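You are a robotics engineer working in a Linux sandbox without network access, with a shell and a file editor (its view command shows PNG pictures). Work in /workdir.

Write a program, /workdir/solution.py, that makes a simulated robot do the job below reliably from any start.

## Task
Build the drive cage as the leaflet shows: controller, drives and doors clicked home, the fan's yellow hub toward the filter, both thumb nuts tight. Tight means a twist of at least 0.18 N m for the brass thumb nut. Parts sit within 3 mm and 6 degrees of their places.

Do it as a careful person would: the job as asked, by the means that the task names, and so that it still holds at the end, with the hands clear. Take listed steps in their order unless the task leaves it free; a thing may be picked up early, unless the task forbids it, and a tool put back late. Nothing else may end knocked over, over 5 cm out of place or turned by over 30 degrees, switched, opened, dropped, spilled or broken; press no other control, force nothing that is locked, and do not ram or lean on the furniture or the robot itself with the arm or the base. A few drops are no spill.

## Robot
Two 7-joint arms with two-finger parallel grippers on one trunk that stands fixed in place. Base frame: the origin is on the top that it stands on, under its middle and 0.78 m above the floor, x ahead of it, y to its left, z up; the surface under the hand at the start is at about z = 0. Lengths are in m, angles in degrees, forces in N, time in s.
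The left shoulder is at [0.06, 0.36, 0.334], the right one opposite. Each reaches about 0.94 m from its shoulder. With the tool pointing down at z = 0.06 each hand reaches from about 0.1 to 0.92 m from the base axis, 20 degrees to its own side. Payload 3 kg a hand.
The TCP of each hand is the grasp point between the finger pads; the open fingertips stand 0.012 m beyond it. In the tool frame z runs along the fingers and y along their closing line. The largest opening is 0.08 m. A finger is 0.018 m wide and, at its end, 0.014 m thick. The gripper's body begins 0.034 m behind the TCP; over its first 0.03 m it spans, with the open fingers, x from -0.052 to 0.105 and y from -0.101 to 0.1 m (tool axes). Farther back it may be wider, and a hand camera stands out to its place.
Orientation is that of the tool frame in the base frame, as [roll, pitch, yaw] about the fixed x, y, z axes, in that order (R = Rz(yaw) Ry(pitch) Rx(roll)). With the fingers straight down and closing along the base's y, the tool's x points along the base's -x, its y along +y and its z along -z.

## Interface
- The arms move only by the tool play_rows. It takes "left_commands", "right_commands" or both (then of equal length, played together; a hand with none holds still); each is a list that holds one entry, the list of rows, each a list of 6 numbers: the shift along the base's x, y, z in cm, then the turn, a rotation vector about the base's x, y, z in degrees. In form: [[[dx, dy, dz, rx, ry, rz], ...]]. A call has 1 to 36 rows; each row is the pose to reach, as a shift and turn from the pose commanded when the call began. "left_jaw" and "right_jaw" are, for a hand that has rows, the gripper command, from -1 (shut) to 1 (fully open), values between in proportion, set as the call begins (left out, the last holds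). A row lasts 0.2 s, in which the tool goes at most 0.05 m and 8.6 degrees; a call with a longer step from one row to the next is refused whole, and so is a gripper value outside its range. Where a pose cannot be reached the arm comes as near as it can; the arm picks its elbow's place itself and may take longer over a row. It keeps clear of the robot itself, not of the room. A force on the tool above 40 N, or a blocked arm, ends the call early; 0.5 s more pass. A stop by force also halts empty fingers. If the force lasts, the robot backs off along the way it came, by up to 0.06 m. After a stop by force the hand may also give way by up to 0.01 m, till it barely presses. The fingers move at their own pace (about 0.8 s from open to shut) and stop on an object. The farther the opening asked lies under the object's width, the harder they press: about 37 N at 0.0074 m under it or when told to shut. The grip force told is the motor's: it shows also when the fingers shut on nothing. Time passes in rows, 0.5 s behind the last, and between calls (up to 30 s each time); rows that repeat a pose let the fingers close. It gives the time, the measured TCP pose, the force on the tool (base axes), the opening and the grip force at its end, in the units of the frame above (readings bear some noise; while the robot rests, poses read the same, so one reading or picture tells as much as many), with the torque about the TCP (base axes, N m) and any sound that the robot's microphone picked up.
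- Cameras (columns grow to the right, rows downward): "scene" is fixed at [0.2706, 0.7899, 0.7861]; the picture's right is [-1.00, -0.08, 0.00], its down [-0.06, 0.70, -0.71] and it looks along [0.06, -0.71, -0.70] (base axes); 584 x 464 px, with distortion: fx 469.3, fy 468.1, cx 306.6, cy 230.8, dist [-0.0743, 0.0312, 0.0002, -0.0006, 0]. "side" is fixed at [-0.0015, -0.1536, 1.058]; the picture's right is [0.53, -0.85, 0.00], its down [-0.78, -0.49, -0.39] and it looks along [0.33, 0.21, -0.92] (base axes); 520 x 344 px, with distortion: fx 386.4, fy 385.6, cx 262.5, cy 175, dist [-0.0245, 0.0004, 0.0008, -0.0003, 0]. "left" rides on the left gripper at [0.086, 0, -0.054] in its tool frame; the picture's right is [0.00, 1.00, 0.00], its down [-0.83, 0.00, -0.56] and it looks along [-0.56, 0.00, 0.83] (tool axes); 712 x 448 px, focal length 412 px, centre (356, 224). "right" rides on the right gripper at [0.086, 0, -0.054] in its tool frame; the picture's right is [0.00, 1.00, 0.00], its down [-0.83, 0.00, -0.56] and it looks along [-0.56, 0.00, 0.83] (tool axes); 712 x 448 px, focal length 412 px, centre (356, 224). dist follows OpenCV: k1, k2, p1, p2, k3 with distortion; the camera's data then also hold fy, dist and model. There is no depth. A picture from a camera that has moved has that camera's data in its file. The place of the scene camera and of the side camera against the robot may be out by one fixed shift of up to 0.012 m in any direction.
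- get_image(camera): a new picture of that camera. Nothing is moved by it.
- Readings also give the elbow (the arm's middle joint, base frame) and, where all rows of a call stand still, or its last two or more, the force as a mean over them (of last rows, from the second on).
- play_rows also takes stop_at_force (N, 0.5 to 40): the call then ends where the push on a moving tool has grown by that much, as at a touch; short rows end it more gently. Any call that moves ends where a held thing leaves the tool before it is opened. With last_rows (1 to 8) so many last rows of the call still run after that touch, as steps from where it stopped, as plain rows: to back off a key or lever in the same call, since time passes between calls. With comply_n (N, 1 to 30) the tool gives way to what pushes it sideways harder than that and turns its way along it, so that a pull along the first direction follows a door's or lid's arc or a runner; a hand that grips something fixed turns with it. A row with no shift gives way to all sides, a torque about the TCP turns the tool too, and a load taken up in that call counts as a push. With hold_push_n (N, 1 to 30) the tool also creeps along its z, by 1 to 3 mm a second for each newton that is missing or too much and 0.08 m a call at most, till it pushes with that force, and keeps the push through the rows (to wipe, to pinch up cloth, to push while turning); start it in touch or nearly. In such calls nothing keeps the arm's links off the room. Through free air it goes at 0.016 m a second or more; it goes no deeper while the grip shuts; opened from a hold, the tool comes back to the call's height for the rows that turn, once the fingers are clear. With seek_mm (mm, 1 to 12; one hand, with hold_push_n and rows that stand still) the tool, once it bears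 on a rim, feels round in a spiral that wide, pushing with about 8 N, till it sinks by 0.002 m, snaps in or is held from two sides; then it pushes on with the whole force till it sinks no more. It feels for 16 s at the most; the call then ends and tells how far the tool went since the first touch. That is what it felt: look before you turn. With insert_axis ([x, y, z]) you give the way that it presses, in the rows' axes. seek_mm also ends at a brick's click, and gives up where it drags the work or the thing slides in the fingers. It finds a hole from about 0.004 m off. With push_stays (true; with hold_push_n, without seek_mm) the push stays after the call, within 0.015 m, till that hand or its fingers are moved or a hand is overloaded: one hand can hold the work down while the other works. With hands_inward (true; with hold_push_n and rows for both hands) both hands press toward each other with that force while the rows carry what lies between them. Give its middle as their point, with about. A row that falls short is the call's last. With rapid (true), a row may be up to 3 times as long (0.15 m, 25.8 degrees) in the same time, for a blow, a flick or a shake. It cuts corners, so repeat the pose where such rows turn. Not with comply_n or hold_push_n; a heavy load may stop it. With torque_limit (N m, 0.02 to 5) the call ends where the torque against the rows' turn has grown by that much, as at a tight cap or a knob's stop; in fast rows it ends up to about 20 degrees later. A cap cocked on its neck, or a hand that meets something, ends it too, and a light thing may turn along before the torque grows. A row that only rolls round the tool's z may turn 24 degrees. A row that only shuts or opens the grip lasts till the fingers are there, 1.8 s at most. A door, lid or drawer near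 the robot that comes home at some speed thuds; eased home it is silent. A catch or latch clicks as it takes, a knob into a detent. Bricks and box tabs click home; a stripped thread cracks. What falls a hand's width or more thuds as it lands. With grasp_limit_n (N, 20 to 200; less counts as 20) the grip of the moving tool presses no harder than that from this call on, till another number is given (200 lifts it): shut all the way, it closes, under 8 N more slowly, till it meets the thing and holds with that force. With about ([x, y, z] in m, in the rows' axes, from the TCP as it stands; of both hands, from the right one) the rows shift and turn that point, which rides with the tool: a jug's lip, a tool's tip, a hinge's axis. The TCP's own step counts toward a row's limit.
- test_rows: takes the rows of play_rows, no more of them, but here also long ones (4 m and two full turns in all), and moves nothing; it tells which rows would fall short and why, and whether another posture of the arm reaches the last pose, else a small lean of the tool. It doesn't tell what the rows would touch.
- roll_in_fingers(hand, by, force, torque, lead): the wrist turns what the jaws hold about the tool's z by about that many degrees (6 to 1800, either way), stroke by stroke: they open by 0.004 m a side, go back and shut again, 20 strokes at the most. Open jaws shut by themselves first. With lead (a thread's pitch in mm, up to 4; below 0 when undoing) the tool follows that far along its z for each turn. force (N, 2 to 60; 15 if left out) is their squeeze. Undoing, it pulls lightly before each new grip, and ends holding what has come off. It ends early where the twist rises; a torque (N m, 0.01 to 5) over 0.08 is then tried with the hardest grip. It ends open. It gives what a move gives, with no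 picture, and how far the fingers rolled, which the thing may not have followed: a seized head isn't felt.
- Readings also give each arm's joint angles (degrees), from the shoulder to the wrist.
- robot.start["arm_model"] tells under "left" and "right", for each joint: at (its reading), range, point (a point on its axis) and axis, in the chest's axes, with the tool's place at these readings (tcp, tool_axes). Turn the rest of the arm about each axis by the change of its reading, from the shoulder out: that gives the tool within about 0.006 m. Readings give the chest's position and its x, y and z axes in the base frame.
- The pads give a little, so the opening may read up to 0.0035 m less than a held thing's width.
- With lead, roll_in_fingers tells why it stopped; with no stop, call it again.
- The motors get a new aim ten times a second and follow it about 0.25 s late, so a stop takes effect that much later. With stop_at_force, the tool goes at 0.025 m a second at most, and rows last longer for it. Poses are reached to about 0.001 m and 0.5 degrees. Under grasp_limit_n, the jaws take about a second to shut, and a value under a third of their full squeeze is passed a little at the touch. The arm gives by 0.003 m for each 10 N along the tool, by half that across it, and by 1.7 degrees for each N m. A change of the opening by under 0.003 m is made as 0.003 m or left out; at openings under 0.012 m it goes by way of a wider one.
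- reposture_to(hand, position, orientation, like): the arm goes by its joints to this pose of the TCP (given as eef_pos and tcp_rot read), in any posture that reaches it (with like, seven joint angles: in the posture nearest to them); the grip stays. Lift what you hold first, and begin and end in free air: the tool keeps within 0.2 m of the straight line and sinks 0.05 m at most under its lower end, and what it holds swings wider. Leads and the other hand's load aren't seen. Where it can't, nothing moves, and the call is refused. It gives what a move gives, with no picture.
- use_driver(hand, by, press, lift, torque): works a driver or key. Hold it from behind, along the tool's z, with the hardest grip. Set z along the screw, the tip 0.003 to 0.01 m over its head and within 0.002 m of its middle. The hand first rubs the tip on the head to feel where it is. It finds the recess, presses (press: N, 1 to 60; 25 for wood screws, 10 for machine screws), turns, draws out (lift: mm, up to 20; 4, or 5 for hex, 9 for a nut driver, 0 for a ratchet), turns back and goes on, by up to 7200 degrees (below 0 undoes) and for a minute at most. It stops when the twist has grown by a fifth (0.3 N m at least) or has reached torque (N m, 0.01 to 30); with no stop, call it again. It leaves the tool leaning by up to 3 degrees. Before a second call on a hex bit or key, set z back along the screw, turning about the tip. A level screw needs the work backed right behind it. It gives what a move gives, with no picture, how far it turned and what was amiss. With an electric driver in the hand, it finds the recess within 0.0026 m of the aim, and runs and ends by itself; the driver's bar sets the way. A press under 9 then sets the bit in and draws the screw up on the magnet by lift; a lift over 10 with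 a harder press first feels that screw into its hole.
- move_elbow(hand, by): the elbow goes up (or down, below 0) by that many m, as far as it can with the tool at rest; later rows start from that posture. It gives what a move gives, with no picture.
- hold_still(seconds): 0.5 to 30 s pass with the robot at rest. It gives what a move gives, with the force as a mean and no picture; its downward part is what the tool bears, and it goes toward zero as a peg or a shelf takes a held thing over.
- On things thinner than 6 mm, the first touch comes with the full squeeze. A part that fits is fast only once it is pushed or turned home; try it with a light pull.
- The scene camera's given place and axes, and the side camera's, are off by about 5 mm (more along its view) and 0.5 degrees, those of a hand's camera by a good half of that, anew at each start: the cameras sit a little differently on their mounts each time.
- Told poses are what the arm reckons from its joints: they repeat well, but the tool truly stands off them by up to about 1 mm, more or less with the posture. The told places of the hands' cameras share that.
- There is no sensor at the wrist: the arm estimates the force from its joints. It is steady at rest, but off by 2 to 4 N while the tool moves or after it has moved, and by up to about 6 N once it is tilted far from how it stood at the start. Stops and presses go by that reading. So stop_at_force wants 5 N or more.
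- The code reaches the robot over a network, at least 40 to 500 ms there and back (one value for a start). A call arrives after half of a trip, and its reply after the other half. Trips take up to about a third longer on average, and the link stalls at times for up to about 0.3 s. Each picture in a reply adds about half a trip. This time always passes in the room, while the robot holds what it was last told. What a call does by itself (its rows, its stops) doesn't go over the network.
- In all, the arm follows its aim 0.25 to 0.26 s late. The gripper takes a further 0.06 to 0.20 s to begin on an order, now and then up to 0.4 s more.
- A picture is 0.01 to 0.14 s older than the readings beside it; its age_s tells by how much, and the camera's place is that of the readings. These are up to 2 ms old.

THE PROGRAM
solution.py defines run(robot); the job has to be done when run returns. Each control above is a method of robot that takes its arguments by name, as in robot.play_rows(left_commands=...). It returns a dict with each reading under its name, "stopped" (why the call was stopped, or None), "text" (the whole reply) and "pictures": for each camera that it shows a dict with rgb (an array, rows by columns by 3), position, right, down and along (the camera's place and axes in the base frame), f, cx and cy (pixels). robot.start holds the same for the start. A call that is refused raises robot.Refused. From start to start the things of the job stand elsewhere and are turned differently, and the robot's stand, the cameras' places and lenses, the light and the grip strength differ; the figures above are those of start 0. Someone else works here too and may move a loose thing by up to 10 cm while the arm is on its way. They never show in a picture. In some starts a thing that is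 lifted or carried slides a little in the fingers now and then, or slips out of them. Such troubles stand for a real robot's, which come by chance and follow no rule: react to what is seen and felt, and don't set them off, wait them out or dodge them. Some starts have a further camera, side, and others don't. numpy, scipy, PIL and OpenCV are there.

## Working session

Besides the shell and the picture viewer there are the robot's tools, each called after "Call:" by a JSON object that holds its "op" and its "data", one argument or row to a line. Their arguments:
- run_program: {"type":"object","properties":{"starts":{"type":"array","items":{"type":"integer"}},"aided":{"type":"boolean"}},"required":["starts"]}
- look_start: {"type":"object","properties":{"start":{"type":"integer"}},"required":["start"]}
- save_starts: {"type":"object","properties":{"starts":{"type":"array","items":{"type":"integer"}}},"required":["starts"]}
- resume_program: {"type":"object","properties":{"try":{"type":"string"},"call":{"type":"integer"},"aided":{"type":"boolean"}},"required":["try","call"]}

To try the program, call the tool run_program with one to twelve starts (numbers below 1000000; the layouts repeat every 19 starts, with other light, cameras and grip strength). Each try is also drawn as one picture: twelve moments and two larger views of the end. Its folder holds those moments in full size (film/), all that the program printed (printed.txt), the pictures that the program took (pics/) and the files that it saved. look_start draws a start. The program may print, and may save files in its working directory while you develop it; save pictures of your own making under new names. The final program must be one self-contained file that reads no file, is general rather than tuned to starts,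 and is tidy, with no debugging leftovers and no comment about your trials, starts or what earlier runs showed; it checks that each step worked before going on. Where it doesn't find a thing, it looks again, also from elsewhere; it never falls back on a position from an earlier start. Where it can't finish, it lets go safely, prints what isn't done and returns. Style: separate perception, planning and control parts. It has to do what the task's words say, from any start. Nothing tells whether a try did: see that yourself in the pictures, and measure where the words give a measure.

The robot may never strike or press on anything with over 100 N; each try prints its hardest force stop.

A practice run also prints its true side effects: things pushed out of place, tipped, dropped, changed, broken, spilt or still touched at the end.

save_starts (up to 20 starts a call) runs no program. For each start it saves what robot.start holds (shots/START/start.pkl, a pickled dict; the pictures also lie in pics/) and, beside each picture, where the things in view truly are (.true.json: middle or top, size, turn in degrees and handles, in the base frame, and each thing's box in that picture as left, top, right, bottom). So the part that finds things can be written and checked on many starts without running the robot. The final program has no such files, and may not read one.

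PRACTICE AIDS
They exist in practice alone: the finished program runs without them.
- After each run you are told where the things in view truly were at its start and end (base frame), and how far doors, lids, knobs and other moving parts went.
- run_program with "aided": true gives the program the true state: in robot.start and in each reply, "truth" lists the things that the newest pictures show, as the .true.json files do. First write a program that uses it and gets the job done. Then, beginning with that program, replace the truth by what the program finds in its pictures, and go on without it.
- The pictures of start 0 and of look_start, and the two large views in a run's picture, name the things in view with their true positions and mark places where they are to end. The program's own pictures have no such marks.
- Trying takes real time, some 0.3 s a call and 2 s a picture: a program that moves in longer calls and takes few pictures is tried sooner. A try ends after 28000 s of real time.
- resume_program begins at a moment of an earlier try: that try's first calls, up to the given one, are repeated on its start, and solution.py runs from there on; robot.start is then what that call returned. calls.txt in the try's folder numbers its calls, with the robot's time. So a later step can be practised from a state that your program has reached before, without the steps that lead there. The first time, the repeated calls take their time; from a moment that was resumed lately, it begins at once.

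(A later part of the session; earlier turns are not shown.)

```bash
cd /workdir && cat src/k_job.py
```

```text
# --- The job.

SURVEY = ((0.36, 0.37, 5), (0.17, 0.13, -15), (0.36, 0.12, 0), (0.56, 0.15, 18))  # x, y to the arm's side, pitch
SEARCH_ORDER = ("bar", "door", "controller", "filter", "drive", "fan", "nut")  # the easiest to tell first
TOUCH, PUSHES = 12.0, (20.0, 27.0, 33.0)  # newtons: a stop at a touch, and pushes that click a part home
NUT_TWIST, NUT_LEAD = 0.3, 1.0  # N m and mm


class Surveyor:
    """Points the hand cameras at the table to find the parts."""

    def __init__(self, scene, vision, planner, motion):
        self.scene, self.vision, self.planner, self.motion = scene, vision, planner, motion

    def snap(self, arm):
        picture = self.motion.snap(arm)
        if arm.hand in self.vision.greys:
            picture.balance(self.vision.greys[arm.hand])
        return picture

    def look(self, target, views, arms=None, without=()):
        """A list with the picture from the first view that an empty hand can take; empty if there is none."""
        for arm in arms or sorted(self.motion.arms, key=lambda a: -a.side * target[1]):
            ways = self.planner.viewings(arm, np.array(target), views, self.scene.solid_room(without))
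            if not arm.load and self.motion.reach_any(ways):
                return [self.snap(arm)]
        return []

    def survey(self, needed):
        """Finds the cage and the parts, and calibrates the cameras."""
        scene, vision, pictures = self.scene, self.vision, []
        for arm in self.motion.arms:
            own = [picture for x, y, pitch in SURVEY for picture in self.look(
                (x, y * arm.side, 0), [(d, yaw, pitch) for yaw, d in grid((0, 20, -20), (0.5, 0.55))], [arm])]
            vision.learn_camera(arm.hand, arm.mount, own)
            pictures += own
        scans = vision.scans(pictures)
        for kind in ("cage", "leaflet"):
            vision.discover(scans, kind, 1)
        if not scene.of_kind("cage"):
            self.search("cage")
        scene.extent = table_extent(scans, scene.cage.pose[:2, 3], scene.extent)
        log("extent", np.array(scene.extent))  #D
        middle = carry(scene.cage.pose, (0, 0, 0.1))
        around = [picture for arm, yaw in grid(self.motion.arms, (-75, 0, 75, 150)) for picture in self.look(
            middle, [(d, arm.side * yaw + more, 20) for more, d in grid((0, -15, 15), (0.3, 0.35))], [arm], [scene.cage])]
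        vision.calibrate(around)
        pictures += around
        scans = vision.scans(pictures)
        for kind in SEARCH_ORDER:
            vision.discover(scans, kind, needed.count(kind))
        scene.surveyed = True
        log_scene(self)  #D
        for thing in [t for t in scene.things if t.kind in SEARCH_ORDER and t.merit < 0.45]:
            self.inspect(thing)
        for kind in SEARCH_ORDER:
            for _ in range(needed.count(kind) - len(scene.of_kind(kind))):
                self.search(kind, scene.cage.pose[:2, 3])
        vision.find_rests(pictures)
        log_scene(self)  #D

    def inspect(self, thing):
        """Looks closely at a loose thing from two sides. Where it isn't there, it is struck from the scene."""
        target, pictures = carry(thing.pose, thing.shape.centre), []
        for yaws in ((-40, -70, -10, -100), (40, 70, 100, 10)):
            pictures += self.look(target, [(d, yaw, pitch) for pitch, d, yaw in itertools.product(
                (25, 10), (0.28, 0.36), yaws)], without=[thing])
        if pictures and not self.vision.track(thing, pictures):
            self.scene.things.remove(thing)
        return thing in self.scene.things

    def settle_facing(self, thing):
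        """Looks at a plate's face to tell which way it is turned."""
        target, normal = carry(thing.pose, thing.shape.centre), heading(thing.pose)
        for side in (180, 0):
            pictures = self.look(target, [(d, (normal + side + more + 180) % 360 - 180, pitch) for pitch, more, d in
                                          itertools.product((35, 22), (0, 25, -25, 45, -45), (0.26, 0.34))], without=[thing])
            if pictures and self.vision.faces_right_way(thing, pictures):
                return
        raise Trouble(f"can't tell which way the {thing.kind} faces")

    def search(self, kind, near=(0.35, 0.0)):
        """Looks over the table, from `near` outward, until one more thing of a kind is found."""
        (low, far), (right, left) = self.scene.extent
        spots = grid(np.linspace(max(low, 0.08), far - 0.2, 3), np.linspace(right + 0.12, left - 0.12, 4))
        spots = [tuple(near)] + sorted(spots, key=lambda spot: np.linalg.norm(np.subtract(spot, near)))
        for yaws, spot in grid(((0, 30, -30), (90, -90, 60, -60)), spots):
            pictures = self.look((*spot, 0.0), [(d, yaw, pitch) for pitch, d, yaw in itertools.product(
                (5, 25, -15), (0.4, 0.5), yaws)], without=self.scene.things)
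            for thing in self.vision.discover(self.vision.scans(pictures), kind, 1) if pictures else []:
                if kind == "cage" or self.inspect(thing):
                    return thing
        raise Trouble(f"the {kind} can't be found")


class Job:
    """Takes the parts to their places one after the other."""

    def __init__(self, robot):
        self.scene, self.arms = Scene(), [Arm(hand, robot.start) for hand in HANDS]
        self.vision, self.planner = Vision(self.scene), Planner(self.scene, self.arms)
        self.motion = Motion(robot, self.arms, self.planner)
        self.surveyor = Surveyor(self.scene, self.vision, self.planner, self.motion)
        self.places, self.done = leaflet_places(), 0
        self.last_arm, self.lost = None, []

    def build(self):
        if not self.scene.surveyed:
            self.surveyor.survey([place.kind for place in self.places])
        for place in self.places[self.done:]:
            self.fill(place)
            self.done += 1

    def fill(self, place):
        """Gets a part into a place and home, trying anew after each trouble."""
        for _ in range(8):
            try:
                log("=== fill", place.kind, place.pose[0, 3] / MM)  #D
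                if not any(thing.place is place for thing in self.scene.things):
                    self.insert(self.fetch(place), place)
                return self.seat(place)
            except Trouble as trouble:
                print(f"{place.kind}: {trouble}")
                self.recover()
        raise Trouble(f"the {place.kind} doesn't go into its place")

    def recover(self):
        """Notes what has left the fingers, and brings both hands up into free air."""
        for arm in self.arms:
            if arm.load and not arm.grips(arm.grasp):
                self.lose(arm.load)
                arm.load = arm.grasp = None
            self.motion.rise(arm)

    def lose(self, thing):
        self.lost.append((thing.kind, thing.pose[:2, 3].copy()))
        self.scene.things.remove(thing)

    # Picking and setting down.

    def fetch(self, place):
        """The arm that holds a part so that it can go straight into the place."""
        for _ in range(10):
            arm = next((arm for arm in self.arms if arm.load), None)
            if arm:
                if self.planner.placing(arm, place.kind, arm.grasp, place):
                    return arm
                self.set_down(arm, place)
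                continue
            while self.lost:
                self.surveyor.search(*self.lost[0])
                self.lost.pop(0)
            loose = [thing for thing in self.scene.of_kind(place.kind) if thing.place is None]
            if place.kind in ("controller", "fan") and not loose[0].facing_known:
                self.surveyor.settle_facing(loose[0])
                loose[0].facing_known = True
            self.pick(*self.planner.next_pick(loose, place, self.last_arm))
        raise Trouble(f"no {place.kind} could be taken")

    def pick(self, thing, grasp, way):
        """Takes a part, following it in the hand's pictures. Returns early where it has to be planned anew."""
        arm, motion, planned = way.arm, self.motion, thing.pose
        log("pick", thing.kind, arm.hand, thing.pose, "hold", grasp.hold, grasp.opening)  #D
        motion.set_fingers(arm, grasp.opening)
        motion.reach(way)
        pictures = []
        for back in (0.055, 0.015):
            pictures.append(self.surveyor.snap(arm))
            if not self.vision.track(thing, pictures) and not self.vision.track(thing, pictures[-1:]):
                self.lose(thing)
                raise Trouble("it isn't where it was")
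            log_truth(thing)  #D
            grasp = self.planner.grasp_again(arm, thing, grasp, planned)
            if grasp is None:
                return motion.rise(arm)
            motion.move(arm, thing.pose @ grasp.hold @ shift(z=-back), step=0.02, opening=grasp.opening, guard=TOUCH + 3)
        thing.tries.append((arm, grasp.family))
        if not motion.move(arm, arm.aim @ shift(z=0.015), step=0.005, guard=TOUCH):
            raise Trouble("the fingers met something")
        motion.move(arm, arm.aim, opening=0.0)
        log(" grip", arm.gap / MM, grasp.width / MM, arm.force)  #D
        if not arm.grips(grasp):
            motion.move(arm, arm.aim, opening=grasp.opening)
            raise Trouble("the fingers didn't close on it")
        arm.take(thing, grasp)
        self.last_arm, thing.tries = arm, []
        if not motion.move(arm, shift(z=0.025) @ arm.aim, step=0.005, guard=TOUCH + 6):
            raise Trouble("it doesn't come up freely")
        motion.move(arm, raised(arm.aim, arm.gear()), step=0.03)

    def measure(self, arm, observer=None):
        """Finds out how the held part sits in the fingers."""
        thing = arm.load
        pictures = [self.surveyor.snap(a) for a in (arm, observer) if a]
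        sights = [self.vision.anchored(p, [thing]) if observer else self.vision.sight(p, [thing]) for p in pictures]
        fit = self.vision.held_pose(thing, arm.tool, sights)
        log(" held", fit.support, fit.count, inverse(thing.pose) @ fit.pose)  #D
        if fit.support < 0.4:
            raise Trouble("it can't be made out in the fingers")
        thing.pose = fit.pose
        arm.take(thing, arm.grasp)
        log_truth(thing)  #D

    def set_down(self, arm, place):
        """Lays the held part on the table, so that it can be taken in a better way."""
        thing, motion = arm.load, self.motion
        self.measure(arm)
        plan = next(filter(None, (self.planner.setting_down(arm, thing, arm.grasp, place, aim) for aim in AIMS)), None)
        if plan is None:
            raise Trouble("there is no room to set it down")
        pose, way = plan
        log("set down", pose)  #D
        motion.reach(way)
        motion.move(arm, shift(z=0.015) @ way.poses[1], step=0.02, guard=TOUCH)
        motion.move(arm, way.poses[1], step=0.005, guard=TOUCH)
        self.release(arm)
        thing.pose = pose
        motion.move(arm, way.poses[2], step=0.02)

    def release(self, arm):
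        opening = released(arm.grasp)
        if not arm.grips(arm.grasp):
            raise Trouble("it has left the fingers")
        arm.load = arm.grasp = None
        self.motion.move(arm, arm.aim, opening=opening)

    # Putting in.

    def insert(self, arm, place):
        """Lines the held part up over its place, lowers it into the cage and lets go."""
        thing, motion, cage = arm.load, self.motion, self.scene.cage
        way = self.planner.placing(arm, place.kind, arm.grasp, place)
        motion.reach(way)
        view = motion.reach_any(self.planner.observings(way, place), may_disturb=False)
        observer = view and view.arm
        log(" observer", observer and observer.tool)  #D
        seated = cage.pose @ place.pose @ way.symmetry
        hover = shift(z=place.entry + HOVER) @ seated
        self.measure(arm, observer)
        way = self.planner.placing(arm, place.kind, arm.grasp, place, [way.symmetry])
        if way is None:
            raise Trouble("it has turned in the fingers")
        motion.move(arm, way.poses[0])
        if not motion.move(arm, hover @ arm.grasp.hold, step=0.015, guard=TOUCH):
            raise Trouble("it met something over the cage")
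        for _ in range(3):
            self.measure(arm, observer)
            miss = np.linalg.norm(carry(thing.pose, thing.shape.corners) - carry(hover, thing.shape.corners), axis=1).max()
            log(" miss", miss / MM, inverse(hover) @ thing.pose)  #D
            motion.move(arm, hover @ arm.grasp.hold, step=0.012)
            if miss < 2.5 * MM:
                break
        self.clicks_before = motion.clicks
        if place.kind == "nut":
            return self.start_nut(arm, place)
        rise = self.planner.lowest_rise(arm, arm.grasp, place, seated)
        if rise is None:
            raise Trouble("the hand doesn't fit beside it")
        motion.move(arm, shift(z=rise - place.entry - HOVER + (MM if place.clicks else 0)) @ arm.aim, step=0.005, guard=TOUCH)
        height = thing.pose[2, 3] - seated[2, 3]
        log(" lowered", height / MM, rise / MM, arm.force)  #D
        if height > rise + 3 * MM:
            raise Trouble("it caught on the way in")
        self.release(arm)
        thing.pose, thing.place = seated, place
        motion.move(arm, shift(z=0.02) @ arm.aim, step=0.01)
        motion.move(arm, raised(arm.aim, arm.gear()))
        self.observer = observer

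    def seat(self, place):
        """Makes sure that the part in a place is all the way home."""
        thing = next(thing for thing in self.scene.things if thing.place is place)
        if place.kind == "nut":
            return
        if place.clicks and self.motion.clicks == self.clicks_before:
            self.press(thing)
        self.check(thing)

    def press(self, thing):
        """Presses a part home with the shut fingertips."""
        motion = self.motion
        way = self.planner.pressing(thing, self.last_arm)
        if way is None:
            raise Trouble("no hand can press it")
        arm = way.arm
        motion.reach(way)
        motion.set_fingers(arm, 0.0)
        motion.move(arm, shift(z=0.006) @ way.poses[1], step=0.01, guard=TOUCH)
        for push in PUSHES:
            if motion.clicks == self.clicks_before:
                motion.move(arm, shift(z=-0.016) @ way.poses[1], step=0.001, guard=push)
                log(" pressed", push, (arm.tool[2, 3] - way.poses[1][2, 3]) / MM, arm.force, motion.clicks - self.clicks_before)  #D
                motion.move(arm, shift(z=0.004) @ way.poses[1])
        motion.move(arm, shift(z=0.02) @ way.poses[1], step=0.02)
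        motion.move(arm, way.poses[0])
        if motion.clicks == self.clicks_before:
            raise Trouble("it didn't click")

    def check(self, thing):
        """Sees that a part sits in its place."""
        sights = [self.vision.anchored(self.surveyor.snap(arm), [thing]) for arm in self.arms]
        fit = fit_pose(thing.shape, thing.pose, sights, (1, 1, 4, 1, 1, 1), (8, 4, 2))
        log(" check", fit.support, fit.count, inverse(thing.pose) @ fit.pose)  #D
        log_truth(thing)  #D

    def start_nut(self, arm, place):
        motion, thing = self.motion, arm.load
        seated = self.scene.cage.pose @ place.pose
        motion.move(arm, shift(z=-HOVER - 0.005) @ arm.aim, step=0.002, guard=TOUCH)
        log(" nut down", (thing.pose[2, 3] - seated[2, 3]) / MM, arm.force)  #D
        self.measure(arm, self.planner.partner(arm))
        for k in range(5):
            reply = motion.call("roll_in_fingers", hand=arm.hand, by=720, force=15, torque=NUT_TWIST, lead=NUT_LEAD)
            log(" nut roll", (thing.pose[2, 3] - seated[2, 3]) / MM, arm.force, arm.gap, arm.tool, reply[arm.hand + "_torque"])  #D
            self.surveyor.snap(self.planner.partner(arm))
            log(DEV['truth'] and [t for t in DEV['truth'] if 'nut' in t['name']])  #D
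        raise SystemExit

    def finish(self):
        for arm in self.arms:
            self.motion.rise(arm)


def run(robot):
    job = Job(robot)
    log_begin(job, robot)  #D
    try:
        job.build()
    except Trouble as trouble:
        print(f"Stopped: {trouble}")
        print("Not done:", ", ".join(place.kind for place in job.places[job.done:]))
    job.finish()
```

```bash
cd /workdir && cat src/a_geometry.py src/b_shapes.py
```

```text
"""Builds the drive cage: controller, drives, fan, filter, doors, lock bar and thumb nuts.

The file has four parts: geometry and the shapes of the parts, perception (the hand cameras and
model fitting), planning (kinematics, clearance, grasps) and control (motions and the job itself).
Lengths are in metres and angles in degrees, except that shapes are written in millimetres.
"""
import copy
import functools
import heapq
import itertools

import cv2
import numpy as np
from scipy import ndimage
from scipy.spatial import ConvexHull
from scipy.spatial.transform import Rotation

MM = 1e-3
HANDS = ("left", "right")


# ======================================================================================
# Geometry
# ======================================================================================

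def unit(v):
    v = np.asarray(v, float)
    return v / np.maximum(np.linalg.norm(v, axis=-1, keepdims=True), 1e-12)


def shift(x=0.0, y=0.0, z=0.0):
    T = np.eye(4)
    T[:3, 3] = x, y, z
    return T


def turn(axis, degrees):
    """The pose that turns about "x", "y" or "z"."""
    i, j = {"x": (1, 2), "y": (2, 0), "z": (0, 1)}[axis]
    c, s = np.cos(np.radians(degrees)), np.sin(np.radians(degrees))
    T = np.eye(4)
    T[i, i], T[i, j], T[j, i], T[j, j] = c, -s, s, c
    return T


def frame(position, rotation):
    T = np.eye(4)
    T[:3, :3], T[:3, 3] = rotation, position
    return T


def inverse(T):
    return frame(-T[:3, :3].T @ T[:3, 3], T[:3, :3].T)


def carry(T, points):
    return np.asarray(points) @ T[:3, :3].T + T[:3, 3]


def twist(step):
    """The pose for a shift and a rotation vector (radians)."""
    return frame(step[:3], cv2.Rodrigues(np.array(step[3:6], float))[0])


def rotation_vector(R):
    return Rotation.from_matrix(R).as_rotvec()


def gap_between(A, B):
    """How far two poses are apart: metres and degrees."""
    cosine = (np.trace(A[:3, :3].T @ B[:3, :3]) - 1) / 2
    return np.linalg.norm(A[:3, 3] - B[:3, 3]), np.degrees(np.arccos(np.clip(cosine, -1, 1)))


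def blend(A, B, shares):
    """Poses on the straight way from A to B."""
    spin = rotation_vector(B[:3, :3] @ A[:3, :3].T)
    return [frame(A[:3, 3] + s * (B[:3, 3] - A[:3, 3]), cv2.Rodrigues(s * spin)[0] @ A[:3, :3])
            for s in shares]


def tilt_of(T):
    return np.degrees(np.arccos(np.clip(T[2, 2], -1, 1)))


def heading(T):
    return np.degrees(np.arctan2(T[1, 0], T[0, 0]))


class Solid:
    """A convex body of one colour. `bevel` is the radius of its edges; `plain` edges are not fitted."""

    def __init__(self, corners_mm, colour, bevel=0.0, plain=False):
        self.corners = np.array(corners_mm, float) * MM
        self.colour, self.bevel, self.plain = colour, bevel * MM, plain
        hull = ConvexHull(self.corners)
        planes = np.unique(np.round(hull.equations, 7) + 0.0, axis=0)
        self.normals, self.offsets = planes[:, :3], -planes[:, 3]
        self.centre = (self.corners.min(0) + self.corners.max(0)) / 2
        self.radius = np.linalg.norm(self.corners - self.centre, axis=1).max()
        on = np.abs(self.corners @ self.normals.T - self.offsets) < 1e-6
        self.edges = []
        for a, b in itertools.combinations(range(len(planes)), 2):
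            ends = self.corners[on[:, a] & on[:, b]]
            if len(ends) == 2:
                self.edges.append((ends[0], ends[1], a, b))


def box(xs, ys, zs, colour, **more):
    return Solid(list(itertools.product(xs, ys, zs)), colour, **more)


def prism(outline, axis, span, colour, **more):
    """An outline in the two other axes, drawn out along axis 0, 1 or 2."""
    return Solid([np.insert(np.array(p, float), axis, w) for p in outline for w in span], colour, **more)


def disc(centre, radius, axis, span, colour, sides=16, **more):
    angles = np.arange(sides) * 2 * np.pi / sides
    reach = radius * 2 / (1 + np.cos(np.pi / sides))
    return prism(np.array(centre) + reach * np.c_[np.cos(angles), np.sin(angles)], axis, span, colour, **more)


def pm(half):
    return -half, half


def clipped(a, b, corner):
    """The outline of a rectangle with half sides a and b and cut corners."""
    return [(s * (a - c), t * (b - corner + c)) for s in (-1, 1) for t in (-1, 1) for c in (0, corner)]


class Shape:
    """A rigid thing made of solids, with points along its edges for fitting it to pictures."""

    def __init__(self, solids, spacing=1.5):
        self.solids = solids
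        self.corners = np.vstack([s.corners for s in solids])
        self.centre = (self.corners.min(0) + self.corners.max(0)) / 2
        self.radius = np.linalg.norm(self.corners - self.centre, axis=1).max()
        rows = []
        for index, solid in enumerate(solids):
            for start, end, a, b in ([] if solid.plain else solid.edges):
                length = np.linalg.norm(end - start)
                usable = length - 2 * solid.bevel
                if usable < 0.6 * MM:
                    continue
                count = max(1, int(usable / (spacing * MM)))
                for share in (solid.bevel + usable * (np.arange(count) + 0.5) / count) / length:
                    rows.append(np.r_[start + share * (end - start), (end - start) / length,
                                      solid.normals[a], solid.normals[b], solid.bevel, index, a, b])
        rows = np.array(rows).reshape(-1, 16)
        self.points, self.tangents = rows[:, 0:3], rows[:, 3:6]
        self.side_a, self.side_b = rows[:, 6:9], rows[:, 9:12]
        self.bevels, self.owners, self.faces = rows[:, 12], rows[:, 13].astype(int), rows[:, 14:].astype(int)

    def cast(self, origin, rays):
        """For unit rays from one point: distance, solid (-1 for none) and normal of the first hit."""
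        depth, which, normal = np.full(len(rays), np.inf), np.full(len(rays), -1), np.zeros((len(rays), 3))
        for index, solid in enumerate(self.solids):
            to_centre = solid.centre - origin
            near = np.flatnonzero(to_centre @ to_centre - (rays @ to_centre) ** 2 <= solid.radius ** 2)
            if not len(near):
                continue
            slope = rays[near] @ solid.normals.T
            slope[slope == 0] = 1e-12
            reach = (solid.offsets - solid.normals @ origin) / slope
            entries = np.where(slope < 0, reach, -np.inf)
            face, entry = entries.argmax(1), entries.max(1)
            hit = (entry < np.where(slope > 0, reach, np.inf).min(1)) & (entry > 0) & (entry < depth[near])
            depth[near[hit]], which[near[hit]], normal[near[hit]] = entry[hit], index, solid.normals[face[hit]]
        return depth, which, normal


class Boxes:
    """A set of boxes, each with its centre, its axes (as columns) and its half sides."""

    def __init__(self, centres, axes, halves):
        self.centres, self.axes, self.halves = centres.reshape(-1, 3), axes.reshape(-1, 3, 3), halves.reshape(-1, 3)

    @classmethod
    def spanning(cls, *spans_mm, margin=0.0):
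        spans = np.array(spans_mm, float).reshape(-1, 3, 2) * MM
        return cls(spans.mean(2), np.tile(np.eye(3), (len(spans), 1, 1)), np.ptp(spans, axis=2) / 2 + margin * MM)

    @classmethod
    def around(cls, shape):
        return cls.spanning(*[np.c_[s.corners.min(0), s.corners.max(0)] / MM for s in shape.solids])

    def __add__(self, other):
        return Boxes(np.r_[self.centres, other.centres], np.r_[self.axes, other.axes], np.r_[self.halves, other.halves])

    def grown(self, margin_mm):
        return Boxes(self.centres, self.axes, self.halves + margin_mm * MM)

    def at(self, poses):
        """The set placed at one pose, or one copy at each of many."""
        poses = np.reshape(poses, (-1, 4, 4))
        centres = np.einsum("nab,mb->nma", poses[:, :3, :3], self.centres) + poses[:, None, :3, 3]
        return Boxes(centres, poses[:, None, :3, :3] @ self.axes, np.tile(self.halves, (len(poses), 1)))

    def corners(self):
        signs = np.array(list(itertools.product((-1, 1), repeat=3)))
        return self.centres[:, None] + (signs * self.halves[:, None]) @ self.axes.transpose(0, 2, 1)

    def clearances(self, other, far=0.03):
        """For each box the gap to the nearest of `other`: at most `far`, and below zero where they overlap."""
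        local = np.abs(np.einsum("mna,nab->mnb", self.centres[:, None] - other.centres, other.axes))
        rough = np.linalg.norm(np.maximum(local - other.halves, 0), axis=2) - np.linalg.norm(self.halves, axis=1)[:, None]
        i, j = np.nonzero(rough < far)
        a, b = self.axes[i].transpose(0, 2, 1), other.axes[j].transpose(0, 2, 1)
        normals = np.concatenate([a, b, unit(np.cross(a[:, :, None], b[:, None]).reshape(-1, 9, 3))], 1)
        gaps = (np.abs(normals @ (other.centres[j] - self.centres[i])[..., None])
                - np.abs(normals @ self.axes[i]) @ self.halves[i, :, None]
                - np.abs(normals @ other.axes[j]) @ other.halves[j, :, None])[..., 0]
        gaps[np.sum(normals ** 2, 2) < 0.5] = -1
        result = np.full(len(self.centres), far)
        np.minimum.at(result, i, gaps.max(1, initial=-1))
        return result

    def clearance(self, other):
        return self.clearances(other).min(initial=0.03)


NO_BOXES = Boxes.spanning()


# --- The shapes. The cage's x runs from the controller to the filter, its y to the studs' side and
# --- its z up from the table. Each part has the cage's axes when it is in place.

COLOURS = {  # as an upward face looks where the table shows as TABLE_GREY
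    "black": (42, 41, 42), "slate": (58, 58, 61), "green": (54, 138, 68), "red": (120, 38, 34),
    "yellow": (170, 145, 28), "white": (180, 175, 165), "blue": (42, 85, 154), "orange": (180, 86, 42),
    "brass": (120, 95, 35), "steel": (111, 116, 128), "silver": (150, 150, 152), "grey": (128, 128, 130),
    "tan": (100, 92, 75), "shade": (19, 24, 21), "finger": (200, 205, 210), "paper": (200, 188, 172),
}
TABLE_GREY = 102.0
RIM, POST_TOP, STUD_TOP = 128.0, 135.8, 156.0
STUDS = ((-100.0, 22.0), (100.0, 22.0))
BAYS = (-50.0, -26.0, -2.0, 22.0)
GUIDES = [(-76.0, 2.2, "red")] + [(x, 7.6, "green") for x in BAYS] + [(52.0, 15.6, "yellow"), (80.0, 5.6, "white")]


def cage_shape():
    solids = [box(pm(104), pm(38), (10, 18), "shade", plain=True), box(pm(124), pm(52), (0, 10), "tan", plain=True)]
    for s in (-1, 1):
        solids += [box(pm(106), (38 * s, 40 * s), (10, RIM - 1.7), "steel"),
                   box((104 * s, 106 * s), pm(38), (10, RIM - 1.7), "steel"),
                   prism([(35.4 * s, 122), (35.4 * s, 126), (37.4 * s, RIM), (40.1 * s, RIM), (40.1 * s, 126.5),
                          (38 * s, 122)], 0, pm(94), "black"),
                   box(pm(94), (37.8 * s, 38 * s), (18, 122), "shade", plain=True)]
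        for (x, width, colour), t in itertools.product(GUIDES, (-1, 1)):
            inner, outer = x + t * width / 2, x + t * (width / 2 + 3.2)
            solids.append(prism([(inner, 18), (inner, RIM - 2.4), (inner + 2.2 * t, RIM - 0.1), (outer, RIM - 1.1),
                                 (outer, 18)], 1, (30.8 * s, 35.6 * s), colour))
    for x, y in STUDS:
        solids += [box((x - 6.5, x + 6.5), (y - 9, y + 9), (105, POST_TOP), "steel", bevel=0.8),
                   disc((x, y), 3, 2, (POST_TOP, STUD_TOP), "silver", sides=8, plain=True)]
    return Shape(solids, spacing=2.5)


def fingers_shape(gap):
    """Both fingers in the tool frame at an opening."""
    solids = []
    for s in (-1, 1):
        face = gap / MM / 2
        solids += [box(pm(9.2), (s * (face + 2.5), s * (face + 9.1)), (-3, 8.9), "black"),
                   box(pm(9.2), (s * face, s * (face + 2.5)), (-3, 8.9), "black", plain=True),
                   box(pm(9.2), (s * face, s * (face + 9.1)), (-7, -3), "black", plain=True),
                   box(pm(9.2), (s * (face + 9.1), s * (face + 13.7)), (-7, 8.9), "finger", plain=True),
                   prism([(s * (face + 7), -6.5), (s * (face + 14), -6.5), (s * (face + 26), -24),
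                          (s * (face + 26), -36), (s * (face + 16), -36), (s * (face + 16), -22)],
                         0, pm(10.5), "finger", plain=True)]
    return Shape(solids, spacing=1.0)


def rest_shape(half_length, half_width, height, *holders):
    """A plate with holders, each given by its x and y ranges."""
    return Shape([box(pm(half_length), pm(half_width), (0, 8), "grey")]
                 + [box(xs, ys, (8, height), "grey", plain=True) for xs, ys in holders], spacing=4)


CAGE = cage_shape()
SHAPES = {
    "cage": CAGE,
    "leaflet": Shape([prism([(-93, 0), (-90, 0), (53, 265), (50, 265)], 0, pm(210), "paper")], spacing=10),
    "drive rest": rest_shape(98, 50, 28, *[((x - 7, x + 7), pm(39)) for x in (-78, -43, -12, 18, 48, 78)]),
    "fan rest": rest_shape(105, 50, 20, ((66, 88), pm(39)), *[((x - 6.5, x + 6.5), pm(39)) for x in (-79, -43, -7, 29)]),
    "bar rest": rest_shape(120, 40, 15, *[((x - 4, x + 4), (7, 33)) for x in pm(61)]),
    "controller": Shape([box((-4, -2.4), pm(35), pm(55), "red"),
                         box((-2.4, 4), pm(19.5), (3, 52.5), "slate", plain=True)]),
    "drive": Shape([box(pm(3.5), pm(35), pm(50), "slate", bevel=1.0),
                    box(pm(3.6), (-30, -14), (-46, 50.05), "green")]),
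    "fan": Shape([prism(clipped(35, 35, 1.8), 0, pm(7.5), "slate", bevel=0.3),
                  disc((0, 0), 12.9, 0, (7, 7.55), "yellow")]),
    "filter": Shape([box(pm(2.5), pm(34), (-64, 45.8), "white", bevel=0.5),
                     box(pm(2.5), (-29, -5), (45.8, 64.5), "white", bevel=0.8),
                     box(pm(2.55), pm(29), (-6, 40), "slate", plain=True),
                     box(pm(2.55), pm(29), (-58, -12), "slate", plain=True)]),
    "door": Shape([box(pm(11), pm(40), (-8.7, -0.9), "black", bevel=1.0),
                   box(pm(3.5), pm(34.7), (-14.5, -8.7), "black"),
                   box(pm(4), (-34.3, -2.3), (-0.9, 14.4), "blue", bevel=1.0)]),
    "bar": Shape([prism(clipped(110, 9, 1.2), 2, pm(4), "orange", bevel=0.3)]
                 + [disc((x, 0), 3.4, 2, pm(4.02), "shade", sides=12) for x in pm(100)]),
    "nut": Shape([disc((0, 0), 12.8, 2, (-2.5, 6.5), "brass", sides=20),
                  disc((0, 0), 6, 2, (-6.5, -2.5), "brass", sides=12, plain=True),
                  disc((0, 0), 3.3, 2, (6, 6.52), "shade", sides=12)]),
}
RESTS = {"controller": ("drive rest", (42, 0)), "fan": ("fan rest", (-77, 0)), "bar": ("bar rest", (0, -20))}


class Place:
    """Where a part belongs in the cage's frame. It meets the cage at the height `mouth`, and may be let go
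    up to `drop` above its place; `symmetries` are turns that leave it the same."""

    def __init__(self, kind, position, mouth, drop, clicks=False, symmetries=(np.eye(4),)):
        self.kind, self.pose, self.clicks, self.symmetries = kind, shift(*np.array(position) * MM), clicks, symmetries
        self.entry = mouth * MM - SHAPES[kind].corners[:, 2].min() - self.pose[2, 3]
        self.drop = drop * MM


def leaflet_places():
    """All places in the leaflet's order."""
    return ([Place("controller", (-72.8, 0, 75), RIM, 80, clicks=True)]
            + [Place("drive", (x, 0, 70), RIM, 80, clicks=True) for x in BAYS]
            + [Place("fan", (52, 0, 97), RIM, 40), Place("filter", (80, 0, 84), RIM, 80)]
            + [Place("door", (x, 0, 136.7), RIM, 0, clicks=True) for x in BAYS]
            + [Place("bar", (0, STUDS[0][1], POST_TOP + 4), STUD_TOP, 9, symmetries=(np.eye(4), turn("z", 180)))]
            + [Place("nut", (x, y, POST_TOP + 14.5), STUD_TOP, 0, symmetries=[turn("z", a) for a in range(0, 360, 30)])
               for x, y in STUDS])
```

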